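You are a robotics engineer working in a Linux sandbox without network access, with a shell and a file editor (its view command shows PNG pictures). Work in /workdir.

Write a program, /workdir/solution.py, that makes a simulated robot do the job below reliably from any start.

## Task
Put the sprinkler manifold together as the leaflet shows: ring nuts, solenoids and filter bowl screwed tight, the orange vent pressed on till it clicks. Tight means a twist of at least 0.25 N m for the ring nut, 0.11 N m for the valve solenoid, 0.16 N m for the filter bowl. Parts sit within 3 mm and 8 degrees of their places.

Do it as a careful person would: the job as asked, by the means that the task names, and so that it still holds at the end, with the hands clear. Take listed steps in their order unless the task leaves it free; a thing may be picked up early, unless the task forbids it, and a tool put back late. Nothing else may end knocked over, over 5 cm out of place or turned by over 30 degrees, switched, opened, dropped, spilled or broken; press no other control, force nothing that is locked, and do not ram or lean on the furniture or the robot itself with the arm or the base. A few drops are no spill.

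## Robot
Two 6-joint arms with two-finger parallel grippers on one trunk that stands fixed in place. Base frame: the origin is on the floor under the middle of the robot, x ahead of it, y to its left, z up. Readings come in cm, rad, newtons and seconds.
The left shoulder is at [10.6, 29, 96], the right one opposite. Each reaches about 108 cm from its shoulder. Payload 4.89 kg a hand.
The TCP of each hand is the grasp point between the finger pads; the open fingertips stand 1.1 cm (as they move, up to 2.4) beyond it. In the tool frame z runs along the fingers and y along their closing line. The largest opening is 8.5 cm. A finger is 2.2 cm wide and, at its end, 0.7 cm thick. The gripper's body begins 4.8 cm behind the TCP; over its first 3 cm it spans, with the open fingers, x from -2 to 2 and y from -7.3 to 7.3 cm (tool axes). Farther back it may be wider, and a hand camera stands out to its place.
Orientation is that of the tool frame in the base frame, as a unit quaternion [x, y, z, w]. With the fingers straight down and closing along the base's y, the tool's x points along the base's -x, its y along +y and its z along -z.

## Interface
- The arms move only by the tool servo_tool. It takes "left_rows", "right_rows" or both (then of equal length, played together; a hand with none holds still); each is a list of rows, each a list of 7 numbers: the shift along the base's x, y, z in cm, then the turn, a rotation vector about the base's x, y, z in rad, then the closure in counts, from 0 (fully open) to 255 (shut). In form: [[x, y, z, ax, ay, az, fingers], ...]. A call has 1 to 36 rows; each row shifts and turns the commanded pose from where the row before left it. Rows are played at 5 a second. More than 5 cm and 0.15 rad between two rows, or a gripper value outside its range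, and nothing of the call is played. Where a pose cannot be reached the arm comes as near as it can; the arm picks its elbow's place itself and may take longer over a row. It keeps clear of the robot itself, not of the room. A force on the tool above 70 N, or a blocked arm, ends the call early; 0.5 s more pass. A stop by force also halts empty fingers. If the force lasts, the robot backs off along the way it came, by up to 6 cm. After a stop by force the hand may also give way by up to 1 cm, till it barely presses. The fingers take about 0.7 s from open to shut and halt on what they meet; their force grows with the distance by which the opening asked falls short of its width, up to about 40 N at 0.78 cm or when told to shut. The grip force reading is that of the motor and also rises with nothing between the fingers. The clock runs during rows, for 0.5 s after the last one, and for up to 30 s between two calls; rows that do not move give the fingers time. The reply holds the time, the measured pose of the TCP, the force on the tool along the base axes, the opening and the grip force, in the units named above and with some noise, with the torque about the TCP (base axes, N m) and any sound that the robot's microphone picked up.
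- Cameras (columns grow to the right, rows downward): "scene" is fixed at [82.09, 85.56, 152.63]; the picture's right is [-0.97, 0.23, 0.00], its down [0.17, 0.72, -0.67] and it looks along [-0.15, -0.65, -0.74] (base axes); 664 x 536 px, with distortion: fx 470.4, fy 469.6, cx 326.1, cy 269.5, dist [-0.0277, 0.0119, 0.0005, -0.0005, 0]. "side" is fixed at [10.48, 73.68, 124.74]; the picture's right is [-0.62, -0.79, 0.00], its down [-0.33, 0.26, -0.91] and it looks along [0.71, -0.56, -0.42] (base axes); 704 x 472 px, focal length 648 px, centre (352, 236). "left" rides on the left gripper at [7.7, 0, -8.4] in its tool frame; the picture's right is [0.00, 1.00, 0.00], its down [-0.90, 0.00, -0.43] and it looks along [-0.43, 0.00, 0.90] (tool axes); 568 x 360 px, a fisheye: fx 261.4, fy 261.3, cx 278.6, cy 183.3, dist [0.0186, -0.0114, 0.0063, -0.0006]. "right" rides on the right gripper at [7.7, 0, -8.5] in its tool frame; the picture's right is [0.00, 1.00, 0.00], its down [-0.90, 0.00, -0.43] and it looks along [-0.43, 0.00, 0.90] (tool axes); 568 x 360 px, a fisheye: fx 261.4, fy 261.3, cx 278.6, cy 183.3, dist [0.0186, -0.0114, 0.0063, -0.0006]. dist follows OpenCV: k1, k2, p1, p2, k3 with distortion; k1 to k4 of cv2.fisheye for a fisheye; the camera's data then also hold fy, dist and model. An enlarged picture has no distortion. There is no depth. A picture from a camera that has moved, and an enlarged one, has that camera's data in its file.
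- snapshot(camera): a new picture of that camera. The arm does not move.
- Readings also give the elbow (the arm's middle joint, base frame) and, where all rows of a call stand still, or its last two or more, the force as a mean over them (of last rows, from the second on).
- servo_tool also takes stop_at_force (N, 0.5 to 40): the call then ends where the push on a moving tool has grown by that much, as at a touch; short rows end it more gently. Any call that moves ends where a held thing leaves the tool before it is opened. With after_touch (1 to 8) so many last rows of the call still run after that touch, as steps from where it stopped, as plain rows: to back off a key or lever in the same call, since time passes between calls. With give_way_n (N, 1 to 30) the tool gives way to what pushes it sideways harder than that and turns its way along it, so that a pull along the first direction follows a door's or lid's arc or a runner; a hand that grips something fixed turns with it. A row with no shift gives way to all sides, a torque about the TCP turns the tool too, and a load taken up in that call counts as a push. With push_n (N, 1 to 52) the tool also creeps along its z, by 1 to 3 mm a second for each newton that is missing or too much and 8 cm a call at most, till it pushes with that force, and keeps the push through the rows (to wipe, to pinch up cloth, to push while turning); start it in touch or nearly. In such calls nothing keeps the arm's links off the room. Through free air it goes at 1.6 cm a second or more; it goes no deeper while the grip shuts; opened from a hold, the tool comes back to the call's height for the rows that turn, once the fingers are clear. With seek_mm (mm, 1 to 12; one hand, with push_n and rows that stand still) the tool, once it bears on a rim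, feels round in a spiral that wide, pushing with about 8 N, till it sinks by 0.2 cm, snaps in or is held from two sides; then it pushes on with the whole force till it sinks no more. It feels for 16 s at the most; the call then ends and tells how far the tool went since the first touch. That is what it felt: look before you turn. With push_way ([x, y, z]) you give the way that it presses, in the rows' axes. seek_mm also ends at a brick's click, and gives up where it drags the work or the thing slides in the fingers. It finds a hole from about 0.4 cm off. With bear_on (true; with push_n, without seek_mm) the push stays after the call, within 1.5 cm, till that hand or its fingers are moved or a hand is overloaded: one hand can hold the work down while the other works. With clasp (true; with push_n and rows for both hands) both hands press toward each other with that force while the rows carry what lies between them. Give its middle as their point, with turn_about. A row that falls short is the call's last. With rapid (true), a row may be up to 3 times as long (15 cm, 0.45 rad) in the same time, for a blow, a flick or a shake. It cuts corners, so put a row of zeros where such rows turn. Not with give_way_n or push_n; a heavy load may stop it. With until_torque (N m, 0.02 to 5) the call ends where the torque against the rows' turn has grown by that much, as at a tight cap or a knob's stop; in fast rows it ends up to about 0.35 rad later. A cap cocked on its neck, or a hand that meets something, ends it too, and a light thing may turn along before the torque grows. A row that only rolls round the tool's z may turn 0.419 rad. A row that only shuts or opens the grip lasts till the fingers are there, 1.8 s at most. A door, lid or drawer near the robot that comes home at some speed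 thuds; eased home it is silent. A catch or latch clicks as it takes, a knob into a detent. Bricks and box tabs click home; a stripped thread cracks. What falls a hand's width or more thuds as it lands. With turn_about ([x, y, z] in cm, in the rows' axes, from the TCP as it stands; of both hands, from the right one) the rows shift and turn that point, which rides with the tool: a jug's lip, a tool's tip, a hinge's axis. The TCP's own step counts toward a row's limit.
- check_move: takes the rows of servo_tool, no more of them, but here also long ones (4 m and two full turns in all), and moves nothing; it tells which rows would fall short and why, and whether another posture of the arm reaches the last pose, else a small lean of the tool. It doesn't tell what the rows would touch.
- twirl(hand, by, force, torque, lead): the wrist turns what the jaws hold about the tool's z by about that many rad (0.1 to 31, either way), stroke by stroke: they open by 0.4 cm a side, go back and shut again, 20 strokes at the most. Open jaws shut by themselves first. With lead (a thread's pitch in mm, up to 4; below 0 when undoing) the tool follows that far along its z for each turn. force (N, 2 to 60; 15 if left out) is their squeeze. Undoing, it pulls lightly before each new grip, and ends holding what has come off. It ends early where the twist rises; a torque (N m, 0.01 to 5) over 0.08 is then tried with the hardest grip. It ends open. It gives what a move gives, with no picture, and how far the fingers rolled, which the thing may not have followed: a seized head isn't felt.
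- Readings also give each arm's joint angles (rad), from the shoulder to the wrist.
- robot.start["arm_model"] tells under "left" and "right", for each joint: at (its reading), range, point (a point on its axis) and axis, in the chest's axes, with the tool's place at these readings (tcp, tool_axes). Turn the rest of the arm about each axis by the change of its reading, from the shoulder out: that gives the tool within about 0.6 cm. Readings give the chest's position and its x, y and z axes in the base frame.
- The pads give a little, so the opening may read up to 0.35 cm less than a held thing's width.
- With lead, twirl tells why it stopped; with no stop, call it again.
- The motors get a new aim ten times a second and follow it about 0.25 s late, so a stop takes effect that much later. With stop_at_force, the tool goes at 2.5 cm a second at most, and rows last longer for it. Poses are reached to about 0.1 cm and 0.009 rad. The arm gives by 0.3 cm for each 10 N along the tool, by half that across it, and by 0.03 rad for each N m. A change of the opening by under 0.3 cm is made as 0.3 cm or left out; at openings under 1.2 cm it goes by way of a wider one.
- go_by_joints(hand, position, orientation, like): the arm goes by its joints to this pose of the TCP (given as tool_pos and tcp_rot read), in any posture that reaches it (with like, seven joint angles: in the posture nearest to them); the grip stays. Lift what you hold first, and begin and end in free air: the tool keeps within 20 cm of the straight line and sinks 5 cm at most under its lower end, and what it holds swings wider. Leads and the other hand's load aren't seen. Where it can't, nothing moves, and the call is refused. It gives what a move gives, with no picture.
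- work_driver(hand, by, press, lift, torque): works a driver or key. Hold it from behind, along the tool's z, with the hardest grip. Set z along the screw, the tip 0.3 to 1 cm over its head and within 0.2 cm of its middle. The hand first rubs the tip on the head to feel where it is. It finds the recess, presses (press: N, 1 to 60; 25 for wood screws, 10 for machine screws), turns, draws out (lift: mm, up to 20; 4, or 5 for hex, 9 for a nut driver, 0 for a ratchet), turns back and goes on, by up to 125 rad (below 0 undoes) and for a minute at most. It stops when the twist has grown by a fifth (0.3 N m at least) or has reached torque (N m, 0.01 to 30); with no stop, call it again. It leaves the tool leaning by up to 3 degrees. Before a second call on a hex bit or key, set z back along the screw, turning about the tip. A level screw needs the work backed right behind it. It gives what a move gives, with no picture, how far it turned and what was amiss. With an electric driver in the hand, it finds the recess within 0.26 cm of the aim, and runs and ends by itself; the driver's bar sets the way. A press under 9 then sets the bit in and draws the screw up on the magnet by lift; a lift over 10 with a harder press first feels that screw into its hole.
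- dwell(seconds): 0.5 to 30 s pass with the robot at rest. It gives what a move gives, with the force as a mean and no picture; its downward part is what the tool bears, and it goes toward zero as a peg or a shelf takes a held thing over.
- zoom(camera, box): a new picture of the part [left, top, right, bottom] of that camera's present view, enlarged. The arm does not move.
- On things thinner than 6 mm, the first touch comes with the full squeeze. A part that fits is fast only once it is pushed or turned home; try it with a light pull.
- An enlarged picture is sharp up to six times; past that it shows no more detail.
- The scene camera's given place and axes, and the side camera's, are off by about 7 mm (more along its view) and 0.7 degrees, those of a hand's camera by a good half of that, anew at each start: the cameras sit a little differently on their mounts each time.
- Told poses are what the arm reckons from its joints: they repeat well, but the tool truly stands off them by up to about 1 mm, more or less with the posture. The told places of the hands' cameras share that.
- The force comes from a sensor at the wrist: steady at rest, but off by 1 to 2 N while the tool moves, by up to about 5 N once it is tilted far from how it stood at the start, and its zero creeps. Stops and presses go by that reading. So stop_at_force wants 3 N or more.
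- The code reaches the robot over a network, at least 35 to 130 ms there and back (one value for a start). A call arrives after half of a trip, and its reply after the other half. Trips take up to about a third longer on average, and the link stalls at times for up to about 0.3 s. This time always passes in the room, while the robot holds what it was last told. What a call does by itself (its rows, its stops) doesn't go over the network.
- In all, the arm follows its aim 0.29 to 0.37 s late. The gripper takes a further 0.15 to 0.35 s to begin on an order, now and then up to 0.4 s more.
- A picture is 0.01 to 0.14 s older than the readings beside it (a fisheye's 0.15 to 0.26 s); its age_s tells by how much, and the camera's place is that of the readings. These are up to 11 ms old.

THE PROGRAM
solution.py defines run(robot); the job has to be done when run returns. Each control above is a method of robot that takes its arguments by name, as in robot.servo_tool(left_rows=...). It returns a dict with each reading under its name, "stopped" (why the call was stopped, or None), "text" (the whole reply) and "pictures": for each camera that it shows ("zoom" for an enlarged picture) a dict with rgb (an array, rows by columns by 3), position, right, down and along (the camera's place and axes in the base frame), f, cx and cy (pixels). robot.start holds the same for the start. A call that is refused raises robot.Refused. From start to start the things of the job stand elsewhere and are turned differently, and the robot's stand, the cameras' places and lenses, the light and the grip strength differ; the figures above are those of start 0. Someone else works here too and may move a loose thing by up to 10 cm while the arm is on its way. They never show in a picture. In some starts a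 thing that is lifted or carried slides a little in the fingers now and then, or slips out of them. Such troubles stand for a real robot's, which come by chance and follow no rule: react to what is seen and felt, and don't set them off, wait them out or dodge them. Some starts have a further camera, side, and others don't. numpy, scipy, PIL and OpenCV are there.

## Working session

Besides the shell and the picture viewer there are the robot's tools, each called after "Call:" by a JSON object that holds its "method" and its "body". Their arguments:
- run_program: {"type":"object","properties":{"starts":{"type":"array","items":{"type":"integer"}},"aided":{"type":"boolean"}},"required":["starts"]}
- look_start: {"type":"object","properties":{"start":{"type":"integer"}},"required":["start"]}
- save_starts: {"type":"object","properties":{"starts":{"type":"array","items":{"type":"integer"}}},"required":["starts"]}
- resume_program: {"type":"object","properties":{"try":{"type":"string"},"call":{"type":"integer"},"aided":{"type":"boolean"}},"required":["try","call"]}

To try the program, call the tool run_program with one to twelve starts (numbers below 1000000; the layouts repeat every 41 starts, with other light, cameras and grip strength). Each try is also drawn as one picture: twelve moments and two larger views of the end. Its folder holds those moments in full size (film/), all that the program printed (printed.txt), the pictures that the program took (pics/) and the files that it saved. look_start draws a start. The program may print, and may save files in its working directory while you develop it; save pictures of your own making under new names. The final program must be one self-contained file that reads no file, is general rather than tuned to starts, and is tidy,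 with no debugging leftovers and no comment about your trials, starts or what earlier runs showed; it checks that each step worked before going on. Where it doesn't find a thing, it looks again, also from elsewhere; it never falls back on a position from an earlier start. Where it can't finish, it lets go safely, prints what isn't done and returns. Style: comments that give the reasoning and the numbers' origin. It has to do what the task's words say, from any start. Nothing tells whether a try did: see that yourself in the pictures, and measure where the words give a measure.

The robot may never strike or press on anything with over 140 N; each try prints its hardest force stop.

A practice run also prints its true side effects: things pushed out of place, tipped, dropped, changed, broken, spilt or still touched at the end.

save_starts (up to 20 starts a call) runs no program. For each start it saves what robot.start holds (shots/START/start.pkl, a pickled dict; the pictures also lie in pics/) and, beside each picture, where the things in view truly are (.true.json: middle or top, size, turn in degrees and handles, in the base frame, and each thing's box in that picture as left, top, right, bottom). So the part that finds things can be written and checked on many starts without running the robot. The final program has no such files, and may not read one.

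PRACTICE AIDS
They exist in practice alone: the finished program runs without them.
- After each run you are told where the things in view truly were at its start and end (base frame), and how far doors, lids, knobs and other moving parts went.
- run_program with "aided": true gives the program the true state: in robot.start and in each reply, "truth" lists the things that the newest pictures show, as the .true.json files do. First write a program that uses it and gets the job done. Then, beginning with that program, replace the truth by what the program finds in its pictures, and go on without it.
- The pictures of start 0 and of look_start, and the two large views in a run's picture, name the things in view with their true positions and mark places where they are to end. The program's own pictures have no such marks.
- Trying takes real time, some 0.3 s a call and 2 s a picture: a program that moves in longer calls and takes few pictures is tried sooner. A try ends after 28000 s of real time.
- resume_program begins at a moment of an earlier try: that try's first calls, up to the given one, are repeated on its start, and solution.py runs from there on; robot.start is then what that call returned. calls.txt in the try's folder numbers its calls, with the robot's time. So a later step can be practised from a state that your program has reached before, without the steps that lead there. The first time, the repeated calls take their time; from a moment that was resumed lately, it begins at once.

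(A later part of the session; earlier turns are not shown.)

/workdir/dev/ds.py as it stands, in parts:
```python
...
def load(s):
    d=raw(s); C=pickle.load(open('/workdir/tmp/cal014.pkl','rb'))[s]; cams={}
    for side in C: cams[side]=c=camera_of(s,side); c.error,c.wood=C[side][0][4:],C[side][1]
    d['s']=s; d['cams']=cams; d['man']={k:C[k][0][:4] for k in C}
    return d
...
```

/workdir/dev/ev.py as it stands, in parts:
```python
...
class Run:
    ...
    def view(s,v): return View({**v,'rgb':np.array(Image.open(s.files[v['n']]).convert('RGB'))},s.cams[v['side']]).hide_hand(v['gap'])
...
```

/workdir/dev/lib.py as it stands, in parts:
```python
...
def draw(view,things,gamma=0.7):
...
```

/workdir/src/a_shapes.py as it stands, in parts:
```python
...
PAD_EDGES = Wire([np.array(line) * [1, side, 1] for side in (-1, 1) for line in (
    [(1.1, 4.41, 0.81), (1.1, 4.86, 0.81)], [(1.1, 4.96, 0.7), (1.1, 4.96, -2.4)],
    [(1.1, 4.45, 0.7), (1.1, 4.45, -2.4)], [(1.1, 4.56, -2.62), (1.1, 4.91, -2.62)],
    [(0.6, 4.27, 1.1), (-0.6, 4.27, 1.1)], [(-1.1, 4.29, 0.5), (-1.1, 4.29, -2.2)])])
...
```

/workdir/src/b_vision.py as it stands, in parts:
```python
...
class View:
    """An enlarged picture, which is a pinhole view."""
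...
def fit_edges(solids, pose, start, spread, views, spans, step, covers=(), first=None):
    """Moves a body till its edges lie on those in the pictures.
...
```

Call:
{"method": "run_program", "body": {"starts": [41,43,46,48,50,52,53,56,59,63,65,67], "aided": true}}

```text
start 41: the simulator could not run this start; take another

start 43: the program ran to its end; ended at 264 s after 59 calls; force stops 0; side effects: valves diaphragm0 is still touched; picture: runs/016_start43/film.png
truly, at the start (base frame, cm): sprinkler manifold middle [78.3, 19.0, 77.5], turned -18.0 degrees; valve diaphragm middle [76.8, 39.3, 76.2], turned -90.0 degrees; bonnet spring middle [81.2, 49.9, 76.3], turned 162.0 degrees; valve bonnet middle [72.8, 51.9, 76.6], turned -135.0 degrees; valve diaphragm middle [90.0, 35.9, 76.2], turned 101.0 degrees; bonnet spring middle [94.9, 41.0, 76.3], turned 179.0 degrees; valve bonnet middle [94.8, 59.1, 76.0], turned 170.0 degrees; filter screen middle [82.8, 56.7, 78.1], turned -180.0 degrees; ring nut middle [74.7, 1.3, 75.8], turned -28.0 degrees; valve solenoid middle [76.6, -6.2, 76.5], turned -64.0 degrees; ring nut middle [74.9, -21.8, 75.8], turned 81.0 degrees; valve solenoid middle [86.4, 5.2, 75.3], turned -118.0 degrees; filter bowl middle [95.4, -14.7, 77.2], turned 96.0 degrees; air vent middle [92.7, -7.0, 76.8], turned 44.0 degrees; parts board middle [83.0, 46.5, 75.0], turned -90.0 degrees; parts board middle [84.0, -10.0, 75.0], turned -84.0 degrees
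truly, at the end (base frame, cm): sprinkler manifold middle [78.3, 19.0, 77.5], turned -18.0 degrees; valve diaphragm middle [76.8, 39.2, 78.2], turned -90.0 degrees; bonnet spring middle [81.2, 49.9, 76.3], turned 162.0 degrees; valve bonnet middle [72.8, 51.9, 76.6], turned -135.0 degrees; valve diaphragm middle [90.0, 35.9, 76.2], turned 101.0 degrees; bonnet spring middle [94.9, 41.0, 76.3], turned 179.0 degrees; valve bonnet middle [94.8, 59.1, 76.0], turned 170.0 degrees; filter screen middle [82.8, 56.7, 78.1], turned -180.0 degrees; ring nut middle [74.7, 1.3, 75.8], turned -28.0 degrees; valve solenoid middle [76.6, -6.2, 76.5], turned -64.0 degrees; ring nut middle [74.9, -21.8, 75.8], turned 81.0 degrees; valve solenoid middle [86.4, 5.2, 75.3], turned -118.0 degrees; filter bowl middle [95.4, -14.7, 77.2], turned 96.0 degrees; air vent middle [92.7, -7.0, 76.8], turned 44.0 degrees; parts board middle [83.0, 46.5, 75.0], turned -90.0 degrees; blue painting t-shirt middle [82.3, 77.8, 78.4], its own corners (two of the hem, then the upper outer ends) [[81.5, 87.2, 74.3], [84.2, 76.8, 74.2], [69.4, 85.9, 75.2], [88.2, 84.7, 74.1]], the middle of its top edge [79.1, 66.8, 74.4], 12% lying open
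CRASH
fitted 0

start 46: the program ran to its end; ended at 248 s after 56 calls; force stops 0; side effects: valves diaphragm0 is still touched; picture: runs/016_start46/film.png
truly, at the start (base frame, cm): sprinkler manifold middle [81.5, 18.1, 77.5], turned -88.0 degrees; valve diaphragm middle [71.6, 37.8, 76.2], turned 89.0 degrees; bonnet spring middle [78.7, 44.0, 76.3], turned 109.0 degrees; valve bonnet middle [88.1, 51.1, 76.6], turned 137.0 degrees; valve diaphragm middle [91.3, 42.4, 76.2], turned -176.0 degrees; bonnet spring middle [97.2, 43.6, 75.1], turned 152.0 degrees; valve bonnet middle [88.0, 59.4, 76.0], turned -109.0 degrees; filter screen middle [81.3, 61.2, 76.9], turned -131.0 degrees; ring nut middle [80.0, -2.1, 76.1], turned -173.0 degrees; valve solenoid middle [86.0, -3.2, 76.5], turned 35.0 degrees; ring nut middle [80.1, -20.6, 76.1], turned 28.0 degrees; valve solenoid middle [69.6, -17.1, 75.3], turned -177.0 degrees; filter bowl middle [100.4, -17.7, 76.6], turned 25.0 degrees; air vent middle [93.5, -10.3, 76.8], turned -108.0 degrees; parts board middle [82.2, 46.5, 75.0], turned -88.0 degrees; parts board middle [85.7, -11.7, 75.0], turned -87.0 degrees
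truly, at the end (base frame, cm): sprinkler manifold middle [81.5, 18.1, 77.5], turned -88.0 degrees; valve diaphragm middle [71.6, 37.8, 78.2], turned 89.0 degrees; bonnet spring middle [78.7, 44.0, 76.3], turned 109.0 degrees; valve bonnet middle [88.1, 51.1, 76.6], turned 137.0 degrees; valve diaphragm middle [91.3, 42.4, 76.2], turned -176.0 degrees; bonnet spring middle [97.2, 43.6, 75.1], turned 152.0 degrees; valve bonnet middle [88.0, 59.4, 76.0], turned -109.0 degrees; filter screen middle [81.3, 61.2, 76.9], turned -131.0 degrees; ring nut middle [80.0, -2.1, 76.1], turned -173.0 degrees; valve solenoid middle [86.0, -3.2, 76.5], turned 35.0 degrees; ring nut middle [80.1, -20.6, 76.1], turned 28.0 degrees; valve solenoid middle [69.6, -17.1, 75.3], turned -177.0 degrees; filter bowl middle [100.4, -17.7, 76.6], turned 25.0 degrees; air vent middle [93.5, -10.3, 76.8], turned -108.0 degrees; parts board middle [82.2, 46.5, 75.0], turned -87.0 degrees; limit gear middle [82.6, 36.2, 55.8], turned -90.0 degrees
CRASH
fitted 0

start 48: the program did not end by itself; ended at 79 s after 41 calls; force stops 0; side effects: none; picture: runs/016_start48/film.png
truly, at the start (base frame, cm): sprinkler manifold middle [84.2, 22.0, 77.5], turned -83.0 degrees; valve diaphragm middle [74.4, 39.8, 75.9], turned 77.0 degrees; bonnet spring middle [79.9, 49.0, 76.3], turned -10.0 degrees; valve bonnet middle [81.9, 54.1, 76.6], turned -163.0 degrees; valve diaphragm middle [95.7, 41.8, 75.9], turned -48.0 degrees; bonnet spring middle [97.3, 49.7, 75.1], turned -110.0 degrees; valve bonnet middle [72.9, 66.3, 75.4], turned -159.0 degrees; filter screen middle [89.9, 65.5, 76.9], turned -61.0 degrees; ring nut middle [87.7, -7.0, 76.1], turned -159.0 degrees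; valve solenoid middle [85.1, -16.9, 76.5], turned -100.0 degrees; ring nut middle [74.5, -10.3, 76.1], turned -14.0 degrees; valve solenoid middle [80.6, -18.8, 75.3], turned -89.0 degrees; filter bowl middle [96.5, -11.7, 77.0], turned -69.0 degrees; air vent middle [99.3, -3.2, 75.6], turned 63.0 degrees; parts board middle [85.1, -6.0, 75.0], turned -94.0 degrees
truly, at the end (base frame, cm): sprinkler manifold middle [84.2, 22.0, 77.5], turned -83.0 degrees; valve diaphragm middle [74.4, 39.8, 75.9], turned 77.0 degrees; bonnet spring middle [79.9, 49.0, 76.3], turned -10.0 degrees; valve bonnet middle [81.9, 54.1, 76.6], turned -163.0 degrees; valve diaphragm middle [95.7, 41.8, 75.9], turned -48.0 degrees; bonnet spring middle [97.3, 49.7, 75.1], turned -110.0 degrees; valve bonnet middle [72.9, 66.3, 75.4], turned -159.0 degrees; filter screen middle [89.9, 65.5, 76.9], turned -61.0 degrees; ring nut middle [87.7, -7.0, 76.1], turned -159.0 degrees; valve solenoid middle [85.1, -16.9, 76.5], turned -100.0 degrees; ring nut middle [74.5, -10.3, 76.1], turned -14.0 degrees; valve solenoid middle [80.6, -18.8, 75.3], turned -89.0 degrees; filter bowl middle [96.5, -11.7, 77.0], turned -69.0 degrees; air vent middle [99.3, -3.2, 75.6], turned 63.0 degrees; parts board middle [85.1, -6.0, 75.0], turned -94.0 degrees; leaflet middle [112.4, 24.2, 87.3], turned -88.0 degrees

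start 50: the program ran to its end; ended at 190 s after 56 calls; force stops 0; side effects: valves diaphragm0 is still touched; picture: runs/016_start50/film.png
truly, at the start (base frame, cm): sprinkler manifold middle [80.6, 17.6, 77.5], turned -169.0 degrees; valve diaphragm middle [79.6, 41.2, 76.2], turned -114.0 degrees; bonnet spring middle [96.1, 58.3, 74.8], turned 129.0 degrees; valve bonnet middle [88.3, 59.7, 75.6], turned -121.0 degrees; valve diaphragm middle [94.6, 36.5, 76.2], turned 15.0 degrees; bonnet spring middle [93.2, 45.5, 76.3], turned -26.0 degrees; valve bonnet middle [71.1, 45.4, 76.6], turned 56.0 degrees; filter screen middle [75.8, 54.2, 78.1], turned 166.0 degrees; ring nut middle [70.0, -4.9, 75.8], turned -156.0 degrees; valve solenoid middle [87.0, -6.1, 76.5], turned 6.0 degrees; ring nut middle [75.4, -19.5, 76.1], turned 102.0 degrees; valve solenoid middle [81.8, -25.2, 75.3], turned -117.0 degrees; filter bowl middle [92.1, -15.8, 78.5], turned -86.0 degrees; air vent middle [93.7, -8.1, 76.8], turned -150.0 degrees; parts board middle [83.0, 46.5, 75.0], turned -90.0 degrees; parts board middle [83.6, -10.7, 75.0], turned -86.0 degrees
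truly, at the end (base frame, cm): sprinkler manifold middle [80.6, 17.6, 77.5], turned -169.0 degrees; valve diaphragm middle [79.6, 41.2, 78.1], turned -114.0 degrees; bonnet spring middle [96.1, 58.3, 74.8], turned 129.0 degrees; valve bonnet middle [88.3, 59.7, 75.6], turned -121.0 degrees; valve diaphragm middle [94.6, 36.5, 76.2], turned 15.0 degrees; bonnet spring middle [93.2, 45.5, 76.3], turned -26.0 degrees; valve bonnet middle [71.1, 45.4, 76.6], turned 57.0 degrees; filter screen middle [75.8, 54.2, 78.1], turned 166.0 degrees; ring nut middle [70.0, -4.9, 75.8], turned -156.0 degrees; valve solenoid middle [87.0, -6.1, 76.5], turned 6.0 degrees; ring nut middle [75.4, -19.5, 76.1], turned 102.0 degrees; valve solenoid middle [81.8, -25.2, 75.3], turned -117.0 degrees; filter bowl middle [92.1, -15.8, 78.5], turned -86.0 degrees; air vent middle [93.7, -8.1, 76.8], turned -150.0 degrees; parts board middle [83.0, 46.5, 75.0], turned -90.0 degrees; blue painting t-shirt middle [82.3, 77.8, 78.4], its own corners (two of the hem, then the upper outer ends) [[81.5, 87.2, 74.3], [84.2, 76.8, 74.2], [69.4, 85.9, 75.2], [88.2, 84.7, 74.1]], the middle of its top edge [79.1, 66.8, 74.4], 12% lying open
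CRASH
fitted 0

start 52: the program ran to its end; ended at 208 s after 56 calls; force stops 0; side effects: valves diaphragm0 is still touched; picture: runs/016_start52/film.png
truly, at the start (base frame, cm): sprinkler manifold middle [82.4, 19.1, 77.5], turned 162.0 degrees; valve diaphragm middle [72.0, 34.6, 75.8], turned 66.0 degrees; bonnet spring middle [83.9, 46.5, 76.3], turned -127.0 degrees; valve bonnet middle [92.5, 60.3, 75.4], turned -53.0 degrees; valve diaphragm middle [97.2, 44.9, 75.0], turned 55.0 degrees; bonnet spring middle [93.6, 37.9, 76.3], turned 96.0 degrees; valve bonnet middle [94.8, 52.6, 76.6], turned -20.0 degrees; filter screen middle [82.9, 61.3, 75.1], turned 4.0 degrees; ring nut middle [73.1, -1.4, 75.8], turned -138.0 degrees; valve solenoid middle [87.9, -7.2, 76.5], turned 34.0 degrees; ring nut middle [71.5, -16.9, 75.9], turned 145.0 degrees; valve solenoid middle [84.8, -13.2, 76.5], turned 177.0 degrees; filter bowl middle [92.3, -16.9, 78.5], turned -92.0 degrees; air vent middle [98.2, -8.5, 75.6], turned 118.0 degrees; parts board middle [83.0, 46.5, 75.0], turned -90.0 degrees
truly, at the end (base frame, cm): sprinkler manifold middle [82.4, 19.1, 77.5], turned 162.0 degrees; valve diaphragm middle [71.9, 34.6, 77.7], turned 68.0 degrees; bonnet spring middle [83.9, 46.5, 76.3], turned -127.0 degrees; valve bonnet middle [92.5, 60.3, 75.4], turned -53.0 degrees; valve diaphragm middle [97.2, 44.9, 75.0], turned 55.0 degrees; bonnet spring middle [93.6, 37.9, 76.3], turned 96.0 degrees; valve bonnet middle [94.8, 52.6, 76.6], turned -20.0 degrees; filter screen middle [82.9, 61.3, 75.1], turned 4.0 degrees; ring nut middle [73.1, -1.4, 75.8], turned -138.0 degrees; valve solenoid middle [87.9, -7.2, 76.5], turned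 34.0 degrees; ring nut middle [71.5, -16.9, 75.9], turned 145.0 degrees; valve solenoid middle [84.8, -13.2, 76.5], turned 177.0 degrees; filter bowl middle [92.3, -16.9, 78.5], turned -92.0 degrees; air vent middle [98.2, -8.5, 75.6], turned 118.0 degrees; parts board middle [83.0, 46.5, 75.0], turned -90.0 degrees; spares carton back bottom flap middle [83.1, 30.5, 36.6], turned to 0.0 degrees (shut 90.0, open 0.0)
truly, parts that move: spares carton back bottom flap turns from 90 (shut) to 0 (open) degrees: 0 at the start, 0 to 0 on the way, 0 at the end
CRASH
fitted 0

start 53: the program ran to its end; ended at 187 s after 56 calls; force stops 0; side effects: valves diaphragm0 is still touched; picture: runs/016_start53/film.png
truly, at the start (base frame, cm): sprinkler manifold middle [81.5, 14.7, 77.5], turned -11.0 degrees; valve diaphragm middle [72.6, 35.6, 76.2], turned 123.0 degrees; bonnet spring middle [77.8, 52.4, 76.3], turned -139.0 degrees; valve bonnet middle [78.7, 59.7, 75.6], turned 48.0 degrees; valve diaphragm middle [97.3, 35.6, 75.0], turned -53.0 degrees; bonnet spring middle [98.5, 43.9, 75.1], turned 170.0 degrees; valve bonnet middle [94.6, 52.8, 76.6], turned -62.0 degrees; filter screen middle [90.1, 58.6, 76.9], turned -21.0 degrees; ring nut middle [69.9, -3.7, 75.8], turned -167.0 degrees; valve solenoid middle [85.6, -7.6, 76.5], turned 43.0 degrees; ring nut middle [75.7, -15.2, 76.1], turned -130.0 degrees; valve solenoid middle [81.5, 5.6, 75.3], turned 65.0 degrees; filter bowl middle [99.3, -14.0, 76.0], turned 135.0 degrees; air vent middle [90.6, 2.6, 75.4], turned 157.0 degrees; parts board middle [83.0, -10.5, 75.0], turned -90.0 degrees
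truly, at the end (base frame, cm): sprinkler manifold middle [81.5, 14.7, 77.5], turned -11.0 degrees; valve diaphragm middle [72.6, 35.6, 78.2], turned 123.0 degrees; bonnet spring middle [77.8, 52.4, 76.3], turned -139.0 degrees; valve bonnet middle [78.7, 59.7, 75.6], turned 48.0 degrees; valve diaphragm middle [97.3, 35.6, 75.0], turned -53.0 degrees; bonnet spring middle [98.5, 43.9, 75.1], turned 170.0 degrees; valve bonnet middle [94.6, 52.8, 76.6], turned -62.0 degrees; filter screen middle [90.1, 58.6, 76.9], turned -21.0 degrees; ring nut middle [69.9, -3.7, 75.8], turned -167.0 degrees; valve solenoid middle [85.6, -7.6, 76.5], turned 43.0 degrees; ring nut middle [75.7, -15.2, 76.1], turned -130.0 degrees; valve solenoid middle [81.5, 5.6, 75.3], turned 65.0 degrees; filter bowl middle [99.3, -14.0, 76.0], turned 135.0 degrees; air vent middle [90.6, 2.6, 75.4], turned 157.0 degrees; parts board middle [83.0, 46.5, 75.0], turned -90.0 degrees; leaflet middle [111.7, 27.7, 87.3], turned -91.0 degrees
CRASH
fitted 0

start 56: the program did not end by itself; ended at 91 s after 41 calls; force stops 0; side effects: none; picture: runs/016_start56/film.png
truly, at the start (base frame, cm): sprinkler manifold middle [83.2, 12.2, 77.5], turned -91.0 degrees; valve diaphragm middle [83.6, 32.7, 76.2], turned 11.0 degrees; bonnet spring middle [84.2, 38.1, 76.3], turned -89.0 degrees; valve bonnet middle [85.5, 49.9, 76.6], turned 167.0 degrees; valve diaphragm middle [91.4, 29.8, 75.9], turned -2.0 degrees; bonnet spring middle [89.9, 38.1, 76.3], turned 12.0 degrees; valve bonnet middle [93.3, 54.3, 76.0], turned 160.0 degrees; filter screen middle [75.8, 54.0, 76.9], turned -47.0 degrees; ring nut middle [73.3, -12.7, 76.1], turned 174.0 degrees; valve solenoid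 middle [85.7, -25.7, 76.5], turned -30.0 degrees; ring nut middle [72.3, -27.2, 75.6], turned 128.0 degrees; valve solenoid middle [83.8, -17.7, 76.5], turned -64.0 degrees; filter bowl middle [93.1, -22.3, 78.5], turned -88.0 degrees; air vent middle [95.7, -8.1, 76.8], turned 105.0 degrees; parts board middle [84.7, -17.1, 75.0], turned -88.0 degrees; parts board middle [83.0, 41.5, 75.0], turned -90.0 degrees
truly, at the end (base frame, cm): sprinkler manifold middle [83.2, 12.2, 77.5], turned -91.0 degrees; valve diaphragm middle [83.6, 32.7, 76.2], turned 11.0 degrees; bonnet spring middle [84.2, 38.1, 76.3], turned -89.0 degrees; valve bonnet middle [85.5, 49.9, 76.6], turned 167.0 degrees; valve diaphragm middle [91.4, 29.8, 75.9], turned -2.0 degrees; bonnet spring middle [89.9, 38.1, 76.3], turned 12.0 degrees; valve bonnet middle [93.3, 54.3, 76.0], turned 160.0 degrees; filter screen middle [75.8, 54.0, 76.9], turned -47.0 degrees; ring nut middle [73.3, -12.7, 76.1], turned 174.0 degrees; valve solenoid middle [85.7, -25.7, 76.5], turned -30.0 degrees; ring nut middle [72.3, -27.2, 75.6], turned 128.0 degrees; valve solenoid middle [83.8, -17.7, 76.5], turned -64.0 degrees; filter bowl middle [93.1, -22.3, 78.5], turned -88.0 degrees; air vent middle [95.7, -8.1, 76.8], turned 105.0 degrees; parts board middle [83.0, 41.5, 75.0], turned -90.0 degrees; leaflet middle [112.9, 21.8, 87.3], turned -105.0 degrees

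start 59: the program ran to its end; ended at 1845 s after 766 calls; force stops 0; side effects: valves diaphragm0 is still touched; picture: runs/016_start59/film.png
truly, at the start (base frame, cm): sprinkler manifold middle [78.6, 16.3, 77.5], turned 2.0 degrees; valve diaphragm middle [74.3, 35.8, 76.2], turned -22.0 degrees; bonnet spring middle [92.9, 59.8, 75.1], turned -5.0 degrees; valve bonnet middle [82.1, 58.6, 76.2], turned 138.0 degrees; valve diaphragm middle [96.8, 40.9, 75.6], turned -110.0 degrees; bonnet spring middle [94.3, 46.1, 76.3], turned 9.0 degrees; valve bonnet middle [73.1, 48.7, 76.6], turned -46.0 degrees; filter screen middle [85.2, 46.5, 78.1], turned 83.0 degrees; ring nut middle [80.6, 1.8, 75.8], turned -110.0 degrees; valve solenoid middle [81.9, -13.9, 76.5], turned 175.0 degrees; ring nut middle [77.9, -22.1, 75.9], turned -87.0 degrees; valve solenoid middle [81.1, -26.3, 75.3], turned 49.0 degrees; filter bowl middle [97.7, -14.3, 76.7], turned -26.0 degrees; air vent middle [89.7, -10.9, 76.8], turned 13.0 degrees; parts board middle [83.0, 46.5, 75.0], turned -90.0 degrees; parts board middle [83.6, -10.3, 75.0], turned -91.0 degrees
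truly, at the end (base frame, cm): sprinkler manifold middle [78.6, 16.3, 77.5], turned 2.0 degrees; valve diaphragm middle [74.1, 35.7, 78.1], turned -22.0 degrees; bonnet spring middle [92.9, 59.8, 75.1], turned -5.0 degrees; valve bonnet middle [82.1, 58.6, 76.2], turned 138.0 degrees; valve diaphragm middle [96.7, 40.9, 75.6], turned -110.0 degrees; bonnet spring middle [94.3, 46.1, 76.3], turned 9.0 degrees; valve bonnet middle [73.1, 48.7, 76.6], turned -46.0 degrees; filter screen middle [85.2, 46.5, 78.1], turned 83.0 degrees; ring nut middle [80.6, 1.8, 75.8], turned -110.0 degrees; valve solenoid middle [81.9, -13.9, 76.5], turned 175.0 degrees; ring nut middle [77.9, -22.1, 75.9], turned -87.0 degrees; valve solenoid middle [81.1, -26.3, 75.3], turned 49.0 degrees; filter bowl middle [97.7, -14.3, 76.7], turned -26.0 degrees; air vent middle [89.7, -10.9, 76.8], turned 13.0 degrees; parts board middle [83.0, 46.5, 75.0], turned -90.0 degrees; blue painting t-shirt middle [82.3, 77.8, 78.4], its own corners (two of the hem, then the upper outer ends) [[81.5, 87.2, 74.3], [84.2, 76.8, 74.2], [69.4, 85.9, 75.2], [88.2, 84.7, 74.1]], the middle of its top edge [79.1, 66.8, 74.4], 12% lying open
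CRASH
fitted 0

start 63: the simulator could not run this start; take another

start 65: the program ran to its end; ended at 243 s after 56 calls; force stops 0; side effects: valves diaphragm0 is still touched; picture: runs/016_start65/film.png
truly, at the start (base frame, cm): sprinkler manifold middle [83.2, 21.5, 77.5], turned -7.0 degrees; valve diaphragm middle [86.0, 34.8, 75.9], turned 165.0 degrees; bonnet spring middle [72.1, 47.6, 76.3], turned 114.0 degrees; valve bonnet middle [82.7, 59.0, 76.1], turned -62.0 degrees; valve diaphragm middle [99.1, 43.6, 75.0], turned 166.0 degrees; bonnet spring middle [96.9, 34.6, 75.1], turned 153.0 degrees; valve bonnet middle [94.0, 54.3, 76.6], turned 131.0 degrees; filter screen middle [90.1, 60.0, 76.9], turned -92.0 degrees; ring nut middle [72.6, -3.0, 76.1], turned -134.0 degrees; valve solenoid middle [92.5, -23.9, 75.3], turned -59.0 degrees; ring nut middle [72.2, -16.3, 76.1], turned 132.0 degrees; valve solenoid middle [84.0, -19.0, 76.5], turned -47.0 degrees; filter bowl middle [93.0, -13.6, 77.2], turned 133.0 degrees; air vent middle [101.2, -10.7, 75.6], turned -155.0 degrees; parts board middle [83.0, -10.0, 75.0], turned -83.0 degrees
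truly, at the end (base frame, cm): sprinkler manifold middle [83.2, 21.5, 77.5], turned -7.0 degrees; valve diaphragm middle [86.0, 34.8, 77.9], turned 164.0 degrees; bonnet spring middle [72.1, 47.6, 76.3], turned 114.0 degrees; valve bonnet middle [82.7, 59.0, 76.1], turned -62.0 degrees; valve diaphragm middle [99.1, 43.6, 75.0], turned 166.0 degrees; bonnet spring middle [96.9, 34.6, 75.1], turned 153.0 degrees; valve bonnet middle [94.0, 54.3, 76.6], turned 131.0 degrees; filter screen middle [90.1, 60.0, 76.9], turned -92.0 degrees; ring nut middle [72.6, -3.0, 76.1], turned -134.0 degrees; valve solenoid middle [92.5, -23.9, 75.3], turned -59.0 degrees; ring nut middle [72.2, -16.3, 76.1], turned 132.0 degrees; valve solenoid middle [84.0, -19.0, 76.5], turned -47.0 degrees; filter bowl middle [93.0, -13.6, 77.2], turned 133.0 degrees; air vent middle [101.2, -10.7, 75.6], turned -155.0 degrees; parts board middle [83.0, 46.5, 75.0], turned -90.0 degrees; leaflet middle [114.9, 17.4, 87.3], turned -84.0 degrees
CRASH
fitted 0

start 67: the program ran to its end; ended at 179 s after 56 calls; force stops 0; side effects: valves diaphragm1 is still touched; picture: runs/016_start67/film.png
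truly, at the start (base frame, cm): sprinkler manifold middle [77.8, 26.7, 77.5], turned 0.0 degrees; valve diaphragm middle [74.1, 49.0, 76.2], turned 52.0 degrees; bonnet spring middle [81.1, 54.6, 76.3], turned 5.0 degrees; valve bonnet middle [71.4, 59.8, 76.6], turned -16.0 degrees; valve diaphragm middle [93.1, 44.7, 75.9], turned -126.0 degrees; bonnet spring middle [96.9, 54.2, 75.1], turned -144.0 degrees; valve bonnet middle [84.3, 70.3, 75.4], turned -103.0 degrees; filter screen middle [75.6, 70.8, 76.9], turned 106.0 degrees; ring nut middle [73.4, 6.3, 76.1], turned 114.0 degrees; valve solenoid middle [85.7, 7.9, 76.5], turned -3.0 degrees; ring nut middle [71.5, -11.7, 75.6], turned -128.0 degrees; valve solenoid middle [89.1, -7.0, 76.5], turned -2.0 degrees; filter bowl middle [97.7, -8.0, 76.6], turned 40.0 degrees; air vent middle [97.0, 11.7, 75.4], turned 34.0 degrees; parts board middle [83.0, -0.5, 75.0], turned -90.0 degrees
truly, at the end (base frame, cm): sprinkler manifold middle [77.8, 26.7, 77.5], turned 0.0 degrees; valve diaphragm middle [74.1, 49.0, 76.2], turned 52.0 degrees; bonnet spring middle [81.1, 54.6, 76.3], turned 5.0 degrees; valve bonnet middle [71.4, 59.8, 76.6], turned -16.0 degrees; valve diaphragm middle [93.1, 44.8, 77.9], turned -125.0 degrees; bonnet spring middle [96.9, 54.2, 75.1], turned -144.0 degrees; valve bonnet middle [84.3, 70.3, 75.4], turned -103.0 degrees; filter screen middle [75.6, 70.8, 76.9], turned 106.0 degrees; ring nut middle [73.4, 6.3, 76.1], turned 114.0 degrees; valve solenoid middle [85.7, 7.9, 76.5], turned -3.0 degrees; ring nut middle [71.5, -11.7, 75.6], turned -128.0 degrees; valve solenoid middle [89.1, -7.0, 76.5], turned -2.0 degrees; filter bowl middle [97.7, -8.0, 76.6], turned 40.0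 degrees; air vent middle [97.0, 11.7, 75.4], turned 34.0 degrees; parts board middle [83.0, 56.5, 75.0], turned -90.0 degrees; parts board middle [91.0, 39.0, 55.0], turned -90.0 degrees
CRASH
fitted 0
```

```bash
cd /workdir/runs; cat 016_start43/log.txt | cut -c1-250 | tail -32; echo; for s in 48 56; do cut -c1-200 016_start$s/log.txt | tail -5; tail -5 016_start$s/printed.txt | cut -c1-300; tail -3 016_start$s/calls.txt | cut -c1-200; ls 016_start$s; done; cut -c1-200 016_start59/log.txt | head -40
```

```text
  File "solution.py", line 1861, in <genexpr>
    all(job.fit(kind) for kind in LEAFLET_ORDER for _ in kind.seats)
        ~~~~~~~^^^^^^
  File "solution.py", line 1899, in <lambda>
    old=owner[name] if isinstance(owner,dict) else getattr(owner,name); new=lambda *a,**k:f(old,*a,**k)
                                                                                          ~^^^^^^^^^^^^
  File "solution.py", line 1956, in _
    H.events.append(dict(e='fit',kind=kind.name,**state())); say('=====',kind.name); r=old(s,kind); dump(); return r
                                                                                       ~~~^^^^^^^^
  File "solution.py", line 1828, in fit
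    self.move(part, arm)
    ~~~~~~~~~^^^^^^^^^^^
  File "solution.py", line 1802, in move
    self.pick_up(part, grasp)
    ~~~~~~~~~~~~^^^^^^^^^^^^^
  File "solution.py", line 1899, in <lambda>
    old=owner[name] if isinstance(owner,dict) else getattr(owner,name); new=lambda *a,**k:f(old,*a,**k)
                                                                                          ~^^^^^^^^^^^^
  File "solution.py", line 1931, in _
    say('pick',g.arm.side,'SEAT' if g.for_seat else 'stage',f'hand tilt {np.degrees(angle_between(g.axes[:,2],-UP)):.0f} held',g.held.middle,f'lean {np.degrees(np.arctan2(g.held.axis[0],-g.held.axis[2])):.0f} w{g.width}'); return old(s,part,g)
                                                                                                                                                                                                                                      ~~~^^^^^^^^^^
  File "solution.py", line 1635, in pick_up
    arm.measure_load()
    ~~~~~~~~~~~~~~~~^^
  File "solution.py", line 1899, in <lambda>
    old=owner[name] if isinstance(owner,dict) else getattr(owner,name); new=lambda *a,**k:f(old,*a,**k)
                                                                                          ~^^^^^^^^^^^^
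  File "solution.py", line 1942, in _
    say(f'  load e{e:.2f}{" KEPT"*(e<=.3)} d',arm.load.middle-before.middle,f'turned {np.degrees(angle_between(arm.load.axis,before.axis)):.1f} tilt {tilt(p)} err(tool)',t and (t[0]@arm.axes,t[1]),f'gap {arm.gap} pic{v.n}')
                          ~~~~~~~^^~~~~~~
TypeError: can't multiply sequence by non-int of type 'numpy.bool'
   263 c59 end; cpu 109 fitted 0

    54 c28 cal left (array([84.07, 22.  , 73.95]), np.float64(4.835801723384877), 0.5570634603500366) [  1.21   4.33   2.73   5.15  -3.52 -12.3 ] [ 0.49 -0.69 -0.09]
39 77.0 s zoom
40 79.2 s servo_tool
41 79.2 s zoom
calls.txt
film
film.png
log.txt
pics
printed.txt
solution.py
    54 c28 cal left (array([83.22, 12.31, 73.96]), np.float64(4.7022938148442295), 0.6174286603927612) [ 0.17 -2.41 -3.28 -4.42  2.35  2.64] [-1.13  0.73  0.18]
    82 c41 cal right (array([83.35, 12.22, 74.07]), np.float64(4.704634373908409), 0.5976589918136597) [-4.18 -2.36 -1.5  -2.92  1.55 -2.56] [-1.22  0.25 -0.67]
39 78.6 s zoom
40 82.4 s servo_tool
41 91.4 s zoom
calls.txt
film
film.png
log.txt
pics
printed.txt
solution.py
    69 c28 cal left (array([78.67, 16.14, 73.88]), np.float64(0.04020059055802554), 0.5857866406440735) [ -3.32   1.9  -13.94  -2.46   4.06   0.27] [-1.05 -1.04 -7.46]
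   133 c41 cal right (array([78.5 , 16.25, 74.12]), np.float64(0.04097819263618281), 0.5900835990905762) [ 2.76  1.65  4.8   0.62  4.38 -7.51] [ 0.45 -0.82 -0.9 ]
   133 c41 parts bon(73,49) spr(94,46) dia(74,36) bon(82,58) ven(90,-11) dia(97,41) scr(85,46) nut(80,2) spr(93,59) nut(78,-22) sol(82,-14) sol(81,-26) bow(98,-14) sol(104,80)
   133 c41 ===== diaphragm
   201 c48 examine diaphragm left OK [74.28 35.66 76.24] tilt 0 e0.85 c0.96 err (array([-0.02, -0.14,  0.04]), 0)  pic19
   201 c48 pick left SEAT hand tilt 0 held [0.   0.   2.09] lean 0 w1.0
   213 c52   pre e0.92 c0.96 d [-0.   -0.01  0.03] err (array([-0.02, -0.14,  0.04]), 0) gap 2.16 pic22
   218 c53   ~ servo {'stop_at_force': 5} the force on the tool changed by as much as was asked; the c [] [74.17 35.77 77.96] F [-0.3 -1.1  1.1] Mz 0.01 gap 2.16
   219 c54 !!!!! SETBACK the fingers met something on their way
diaphragm: the fingers met something on their way
   219 c54 search
   254 c72   man q0.55 d [-0.16  0.14  0.09] -0.12 [0.08 0.02 3.52] pic23
   254 c72 parts bon(73,49) bon(82,58) ven(90,-11) dia(97,41) spr(93,60) spr(94,46) dia(74,36) scr(85,46) nut(81,2) nut(78,-22) bow(98,-14) sol(82,-14) sol(81,-26)
   284 c78   man q0.62 d [ 0.13 -0.13 -0.07] 0.08 [-0.05  0.16  3.59] pic30
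   284 c78 examine diaphragm left NONE [78.54 13.42 78.49] tilt 96 e0.40 c-0.73 err (array([  4.24, -22.38,   2.29]), 0) seat [-0.21 -0.32 -1.53] pic30
   294 c84   man q0.64 d [-0.01 -0.   -0.02] 0.02 [-0.04  0.16  3.6 ] pic33
   294 c84 examine diaphragm left NONE [87.64 13.9  78.93] tilt 104 e0.26 c-0.60 err (array([ 13.34, -21.9 ,   2.73]), 0) seat [-0.09 -0.2  -1.07] pic33
   305 c90 examine diaphragm left OK [96.81 40.76 75.54] tilt 20 e0.84 c0.92 err (array([ 0.01, -0.14, -0.06]), 21)  pic36
   305 c90 pick left stage hand tilt 12 held [0.25 0.   2.37] lean -30 w1.0
   311 c93   pre e0.91 c0.90 d [-0.02  0.01 -0.01] err (array([ 0.01, -0.14, -0.06]), 21) gap 2.08 pic39
   317 c94   ~ servo {'stop_at_force': 5} the force on the tool changed by as much as was asked; the c [] [96.73 41.04 77.71] F [ 0.3 -0.9  1.7] Mz 0.02 gap 2.08
   320 c95 !!!!! SETBACK the fingers met something on their way
diaphragm: the fingers met something on their way
   320 c95 search
   353 c113   man q0.52 d [-0.05  0.03  0.07] 0.09 [0.01 0.13 3.54] pic40
   353 c113 parts bon(73,49) dia(74,36) spr(94,46) bon(82,58) dia(97,41) nut(80,2) spr(93,60) nut(78,-22) scr(85,46) ven(90,-11) sol(82,-14) bow(98,-14) sol(81,-26) sol(103,79)
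   380 c119   man q0.66 d [ 0.04 -0.03 -0.04] -0.09 [-0.04  0.16  3.58] pic47
   380 c119 examine diaphragm left NONE [78.96 13.4  78.18] tilt 98 e0.42 c-0.80 err (array([  4.66, -22.4 ,   1.98]), 0) seat [ 0.23 -0.34 -1.84] pic47
   388 c125   man q0.63 d [-0.01  0.   -0.06] -0.06 [-0.03  0.16  3.64] pic50
   388 c125 examine diaphragm left NONE [87.68 13.81 78.23] tilt 101 e0.45 c-0.64 err (array([ 13.38, -21.99,   2.03]), 0) seat [-0.04 -0.29 -1.72] pic50
   400 c131 examine diaphragm left OK [74.28 35.67 76.22] tilt 0 e0.89 c0.96 err (array([-0.02, -0.13,  0.02]), 0)  pic53
   400 c131 pick left SEAT hand tilt 0 held [0.   0.   2.09] lean 0 w1.0
   409 c135   pre e0.85 c0.96 d [ 0.06  0.03 -0.  ] err (array([-0.02, -0.13,  0.02]), 0) gap 2.08 pic56
   413 c136   ~ servo {'stop_at_force': 5} the force on the tool changed by as much as was asked; the c [] [74.41 35.78 77.96] F [ 0.  -0.4  1.8] Mz 0.02 gap 2.08
   415 c137 !!!!! SETBACK the fingers met something on their way
diaphragm: the fingers met something on their way
   415 c137 search
   446 c155   man q0.52 d [-0.03 -0.01  0.06] 0.13 [0.   0.16 3.59] pic57
   446 c155 parts bon(73,49) dia(74,36) spr(94,46) bon(82,58) dia(97,41) spr(93,60) nut(78,-22) scr(85,46) ven(90,-11) nut(80,2) bow(98,-14) sol(82,-14) sol(81,-26) sol(99,75)
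   474 c161   man q0.70 d [ 0.05  0.01 -0.05] -0.08 [-0.04  0.15  3.64] pic64
```

```bash
cd /workdir/runs; cat /sys/fs/cgroup/memory.events 2>/dev/null; cat /sys/fs/cgroup/memory.peak /sys/fs/cgroup/memory.max 2>/dev/null; dmesg 2>/dev/null | tail -5; free -m; for s in 43 46 48 50 52 53 56 59 65 67; do echo $s; grep -h " cal " 016_start$s/log.txt | sed 's/np.float64//g; s/array//g' | cut -c1-200; grep -h "end; cpu" 016_start$s/log.txt; done; cat 016_start48/printed.txt; ls -la --time-style=full-iso 016_start48 016_start43 | head -30
```

```text
               total        used        free      shared  buff/cache   available
Mem:            3984         353        3563          13         290        3631
Swap:              0           0           0
43
   145 c31 cal left (([78.36, 18.81, 73.91]), (5.96518043434963), 0.4906863868236542) [ 1.42  6.31  7.21 -0.12 -0.01 -5.99] [-0.45 -1.12 -0.07]
   206 c44 cal right (([78.24, 18.94, 73.92]), (5.969297599464767), 0.5915679931640625) [ 0.96 -0.05 -2.79 -3.86  0.43  8.13] [ 0.27 -0.46 -0.66]
   263 c59 end; cpu 109 fitted 0
46
   126 c28 cal left (([81.31, 18.05, 73.89]), (4.751289284516344), 0.6203240156173706) [ 3.4   3.31 11.07  5.73  0.49  7.3 ] [ 1.12 -0.51  0.37]
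   186 c41 cal right (([81.36, 18.19, 74.  ]), (4.752173246176687), 0.5355594158172607) [-4.44  1.27 -5.42 -1.34 -3.83 -2.74] [ 0.53  0.66 -0.9 ]
   247 c56 end; cpu 110 fitted 0
48
    54 c28 cal left (([84.07, 22.  , 73.95]), (4.835801723384877), 0.5570634603500366) [  1.21   4.33   2.73   5.15  -3.52 -12.3 ] [ 0.49 -0.69 -0.09]
50
    55 c28 cal left (([80.45, 17.52, 73.95]), (3.32722118578608), 0.5851871371269226) [ 0.08 -4.76 -1.24 -2.69  1.13 -0.65] [ 1.2  -0.21 -0.57]
   124 c41 cal right (([80.49, 17.7 , 74.03]), (3.3298509750714764), 0.5664283037185669) [-0.63  2.86 -1.54 -0.95  2.38 -1.14] [ 0.14  0.97 -0.93]
   190 c56 end; cpu 107 fitted 0
52
    54 c28 cal left (([82.42, 19.27, 73.92]), (2.8338951479068943), 0.6014102697372437) [ 3.28 -0.74  3.24  1.8   3.74  3.88] [-0.95  1.18  0.24]
   141 c41 cal right (([82.47, 19.12, 74.01]), (2.8287317134669276), 0.5520730018615723) [ 0.23 -1.09 -1.02  1.03 -0.26 -8.48] [-1.18  0.18 -0.33]
   207 c56 end; cpu 101 fitted 0
53
    64 c28 cal left (([81.45, 14.8 , 73.93]), (6.089829182193516), 0.6020971536636353) [-3.62  4.57  3.56  7.24  2.47 -0.5 ] [0.14 1.01 0.06]
   124 c41 cal right (([81.61, 14.74, 74.05]), (6.08763093537296), 0.5689865946769714) [ 1.95  2.31 -5.04  2.27  1.22 -1.86] [-1.27  0.4  -0.73]
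   186 c56 end; cpu 109 fitted 0
56
    54 c28 cal left (([83.22, 12.31, 73.96]), (4.7022938148442295), 0.6174286603927612) [ 0.17 -2.41 -3.28 -4.42  2.35  2.64] [-1.13  0.73  0.18]
    82 c41 cal right (([83.35, 12.22, 74.07]), (4.704634373908409), 0.5976589918136597) [-4.18 -2.36 -1.5  -2.92  1.55 -2.56] [-1.22  0.25 -0.67]
59
    69 c28 cal left (([78.67, 16.14, 73.88]), (0.04020059055802554), 0.5857866406440735) [ -3.32   1.9  -13.94  -2.46   4.06   0.27] [-1.05 -1.04 -7.46]
   133 c41 cal right (([78.5 , 16.25, 74.12]), (0.04097819263618281), 0.5900835990905762) [ 2.76  1.65  4.8   0.62  4.38 -7.51] [ 0.45 -0.82 -0.9 ]
  1845 c766 end; cpu 540 fitted 0
65
   144 c28 cal left (([83.28, 21.36, 73.94]), (6.155727938010165), 0.5903052091598511) [ 4.74 -1.43  5.32  4.2  -0.58 -8.08] [-1.55  0.07 -0.17]
   176 c41 cal right (([83.21, 21.41, 74.1 ]), (6.155176997998556), 0.5382671356201172) [ -2.17   0.05 -10.38   0.9   -3.16  -0.19] [-0.9  -0.77 -0.9 ]
   243 c56 end; cpu 101 fitted 0
67
    59 c29 cal left (([77.66, 26.58, 73.96]), (0.002456030181002807), 0.6287357211112976) [ 0.27 -3.6   2.27 -0.1  -0.95  5.09] [ 0.32 -1.    0.14]
   117 c42 cal right (([77.61, 26.72, 74.1 ]), (0.0003355868230044051), 0.5942729115486145) [ 4.32  2.08  3.36  1.04 -4.04 -0.96] [ 0.56 -0.1  -1.21]
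   179 c56 end; cpu 106 fitted 0
016_start43:
total 6476
drwxr-xr-x  4 agent agent    4096 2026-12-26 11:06:05.987223892 +0000 .
drwxr-xr-x 62 agent agent    4096 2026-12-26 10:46:34.135181062 +0000 ..
-rw-r--r--  1 agent agent    1117 1970-01-01 00:00:00.000000000 +0000 calls.txt
drwxr-xr-x  2 agent agent    4096 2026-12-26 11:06:05.975223891 +0000 film
-rw-r--r--  1 agent agent 1624566 1970-01-01 00:00:00.000000000 +0000 film.png
-rw-r--r--  1 agent agent 4869217 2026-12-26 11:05:35.135279571 +0000 log.pkl
-rw-r--r--  1 agent agent    3484 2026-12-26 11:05:35.135279571 +0000 log.txt
drwxr-xr-x  2 agent agent    4096 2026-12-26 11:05:35.003222759 +0000 pics
-rw-r--r--  1 agent agent      15 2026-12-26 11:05:35.135279571 +0000 printed.txt
-rw-r--r--  1 agent agent  103495 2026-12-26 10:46:34.150209599 +0000 solution.py

016_start48:
total 1700
drwxr-xr-x  4 agent agent    4096 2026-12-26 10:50:41.859190116 +0000 .
drwxr-xr-x 62 agent agent    4096 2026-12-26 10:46:34.135181062 +0000 ..
-rw-r--r--  1 agent agent     731 1970-01-01 00:00:00.000000000 +0000 calls.txt
drwxr-xr-x  2 agent agent    4096 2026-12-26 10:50:10.067188954 +0000 film
-rw-r--r--  1 agent agent 1605057 1970-01-01 00:00:00.000000000 +0000 film.png
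-rw-r--r--  1 agent agent     166 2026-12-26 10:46:41.915181346 +0000 log.txt
drwxr-xr-x  2 agent agent    4096 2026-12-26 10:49:31.431187542 +0000 pics
-rw-r--r--  1 agent agent       0 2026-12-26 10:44:37.923279816 +0000 printed.txt
-rw-r--r--  1 agent agent  103495 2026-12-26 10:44:37.296118044 +0000 solution.py
```

```bash
cd /workdir/dev; cat t_cal2.py; ls ../runs/016_start59/pics | head -8; cat ../runs/016_start59/pics/003_zoom.json 2>/dev/null | head -c 900; ps aux | grep solution | head -3
```

```text
from ds import *
def one(s):
    d=load(s); out={}; m=d['truth'][0]
    for side in('left','right'):
        cam=d['cams'][side]; e0=cam.error.copy(); t=time.time()
        vs=[View(p,cam) for p,g in d['survey'][side]]; cam.error=np.zeros(6); cam.align_to_pads(vs); w=Bench().commonest_tone(vs)-cam.wood
        vs=views(d,side,d['cal'][side]); J=Job.__new__(Job); J.random=np.random.default_rng(s); J.bench=Bench(); J.use=lambda a:a
        J.bench.origin=np.r_[m['centre'][:2]+J.random.normal(size=2)*.5,74]; J.bench.yaw=np.radians(m['yaw']+2)
        class A: camera=cam; at=axes=0; look_round=lambda *a:vs
        try: o,y=J.calibrate(A())
        except Setback: o,y=J.bench.origin,J.bench.yaw
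        q=fit_edges(MANIFOLD_BODY,lambda x,v:(x[:3],spin(x[3]),cam.error),np.r_[o,y],[1,1,.5,.1],vs,(.1,),0.4)[1]
        out[side]=dict(cam=cam,q=q,off=o-np.r_[m['centre'][:2],74],de=(cam.error-e0)*[1,1,1,100,100,100],w=w,t=time.time()-t,o0=J.bench.origin-np.r_[m['centre'][:2],74])
    return out
if __name__=='__main__':
    R=dict(zip(STARTS,Pool(2).map(one,STARTS)))
    for s,o in R.items():
        for side,v in o.items(): print(s,side[0],round(v['q'],2),v['off'],'d',v['cam'].tool_error,'de',v['de'],abs(v['w']).max().round(3),round(v['t'],1),v['o0'])
000_left.json
000_left.png
000_right.json
000_right.png
000_scene.json
000_scene.png
000_side.json
000_side.png
{"position": [72.23, -26.13, 113.48], "right": [0.0005, 1.0, 0.0021], "down": [0.9027, -0.0014, 0.4304], "along": [0.4304, 0.0016, -0.9027], "f": 328.4, "cx": 282.8, "cy": 337.2, "age_s": 0.184}agent    25234  0.0  0.0   4320  2648 ?        S    11:44   0:00 grep solution
```

```bash
cd /workdir/dev; cat > t_pad.py <<'EOF'
from ev import *
import json
def vw(R,n,side):
    f=R.files[n]; j=json.load(open(f[:-4]+'.json')); return View({**j,'rgb':np.array(Image.open(f).convert('RGB'))},R.cams[side])
def cands(vs,N=200):
    out=[]
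    for shift in sorted(itertools.product(np.arange(-3, 4) * 0.3, repeat=3), key=np.linalg.norm)[:N]:
        out.append(fit_edges([PAD_EDGES], lambda x, view: (view.tool_at, view.tool_axes, x), np.zeros(6),[0.4] * 3 + [0.007] * 3, vs, (0.3, 0.2, 0.12, 0.08, 0.06), 0.1,first=np.r_[shift, 0, 0, 0]))
    return out
if __name__=='__main__':
    R=Run(16,59); c=R.cams['left']; print(c.at,c.error,c.tool_error); e_fin=c.error.copy(); te=c.tool_error.copy(); c.tool_error=np.zeros(3)
    vs=[vw(R,n,'left') for n in range(3,7)]; t=time.time(); C=cands(vs); print(time.time()-t)
    seen=[]
    for i,(e,q) in sorted(enumerate(C),key=lambda a:-a[1][1]):
        if all(np.linalg.norm(e[:3]-s[:3])>0.1 for s in seen): seen.append(e); print(i,round(q,3),e*[10,10,10,1e3,1e3,1e3])
        if len(seen)>5: break
    ims=[]
    for e in seen[:2]:
        c.error=e; v=vs[1]; im=draw(v,[([PAD_EDGES],v.tool_at,v.tool_axes)]); ims.append(cv2.resize(im[330:568],None,fx=2,fy=2))
    cv2.imwrite('../tmp/m.png',np.vstack(ims))
EOF
OMP_NUM_THREADS=1 python3 t_pad.py
```

```text
[ 7.42 -0.13 -8.06] [-0.33  0.19 -1.39 -0.    0.    0.  ] [-0.11 -0.1  -0.75]
9.581289768218994
153 0.747 [-1.86 -2.03 -7.7  -0.8   0.82  0.37]
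45 0.553 [ 0.75  2.04 -7.91 -1.88  0.88  0.33]
155 0.535 [-4.03  1.96 -7.68 -1.11  0.53  1.78]
34 0.535 [-5.45  1.86 -2.4  -0.52 -2.02 -0.32]
61 0.53 [-1.81 -5.49 -0.08  1.25 -0.18 -0.44]
133 0.525 [-1.01 -2.68 -9.12 -0.3  -0.09  0.78]
```

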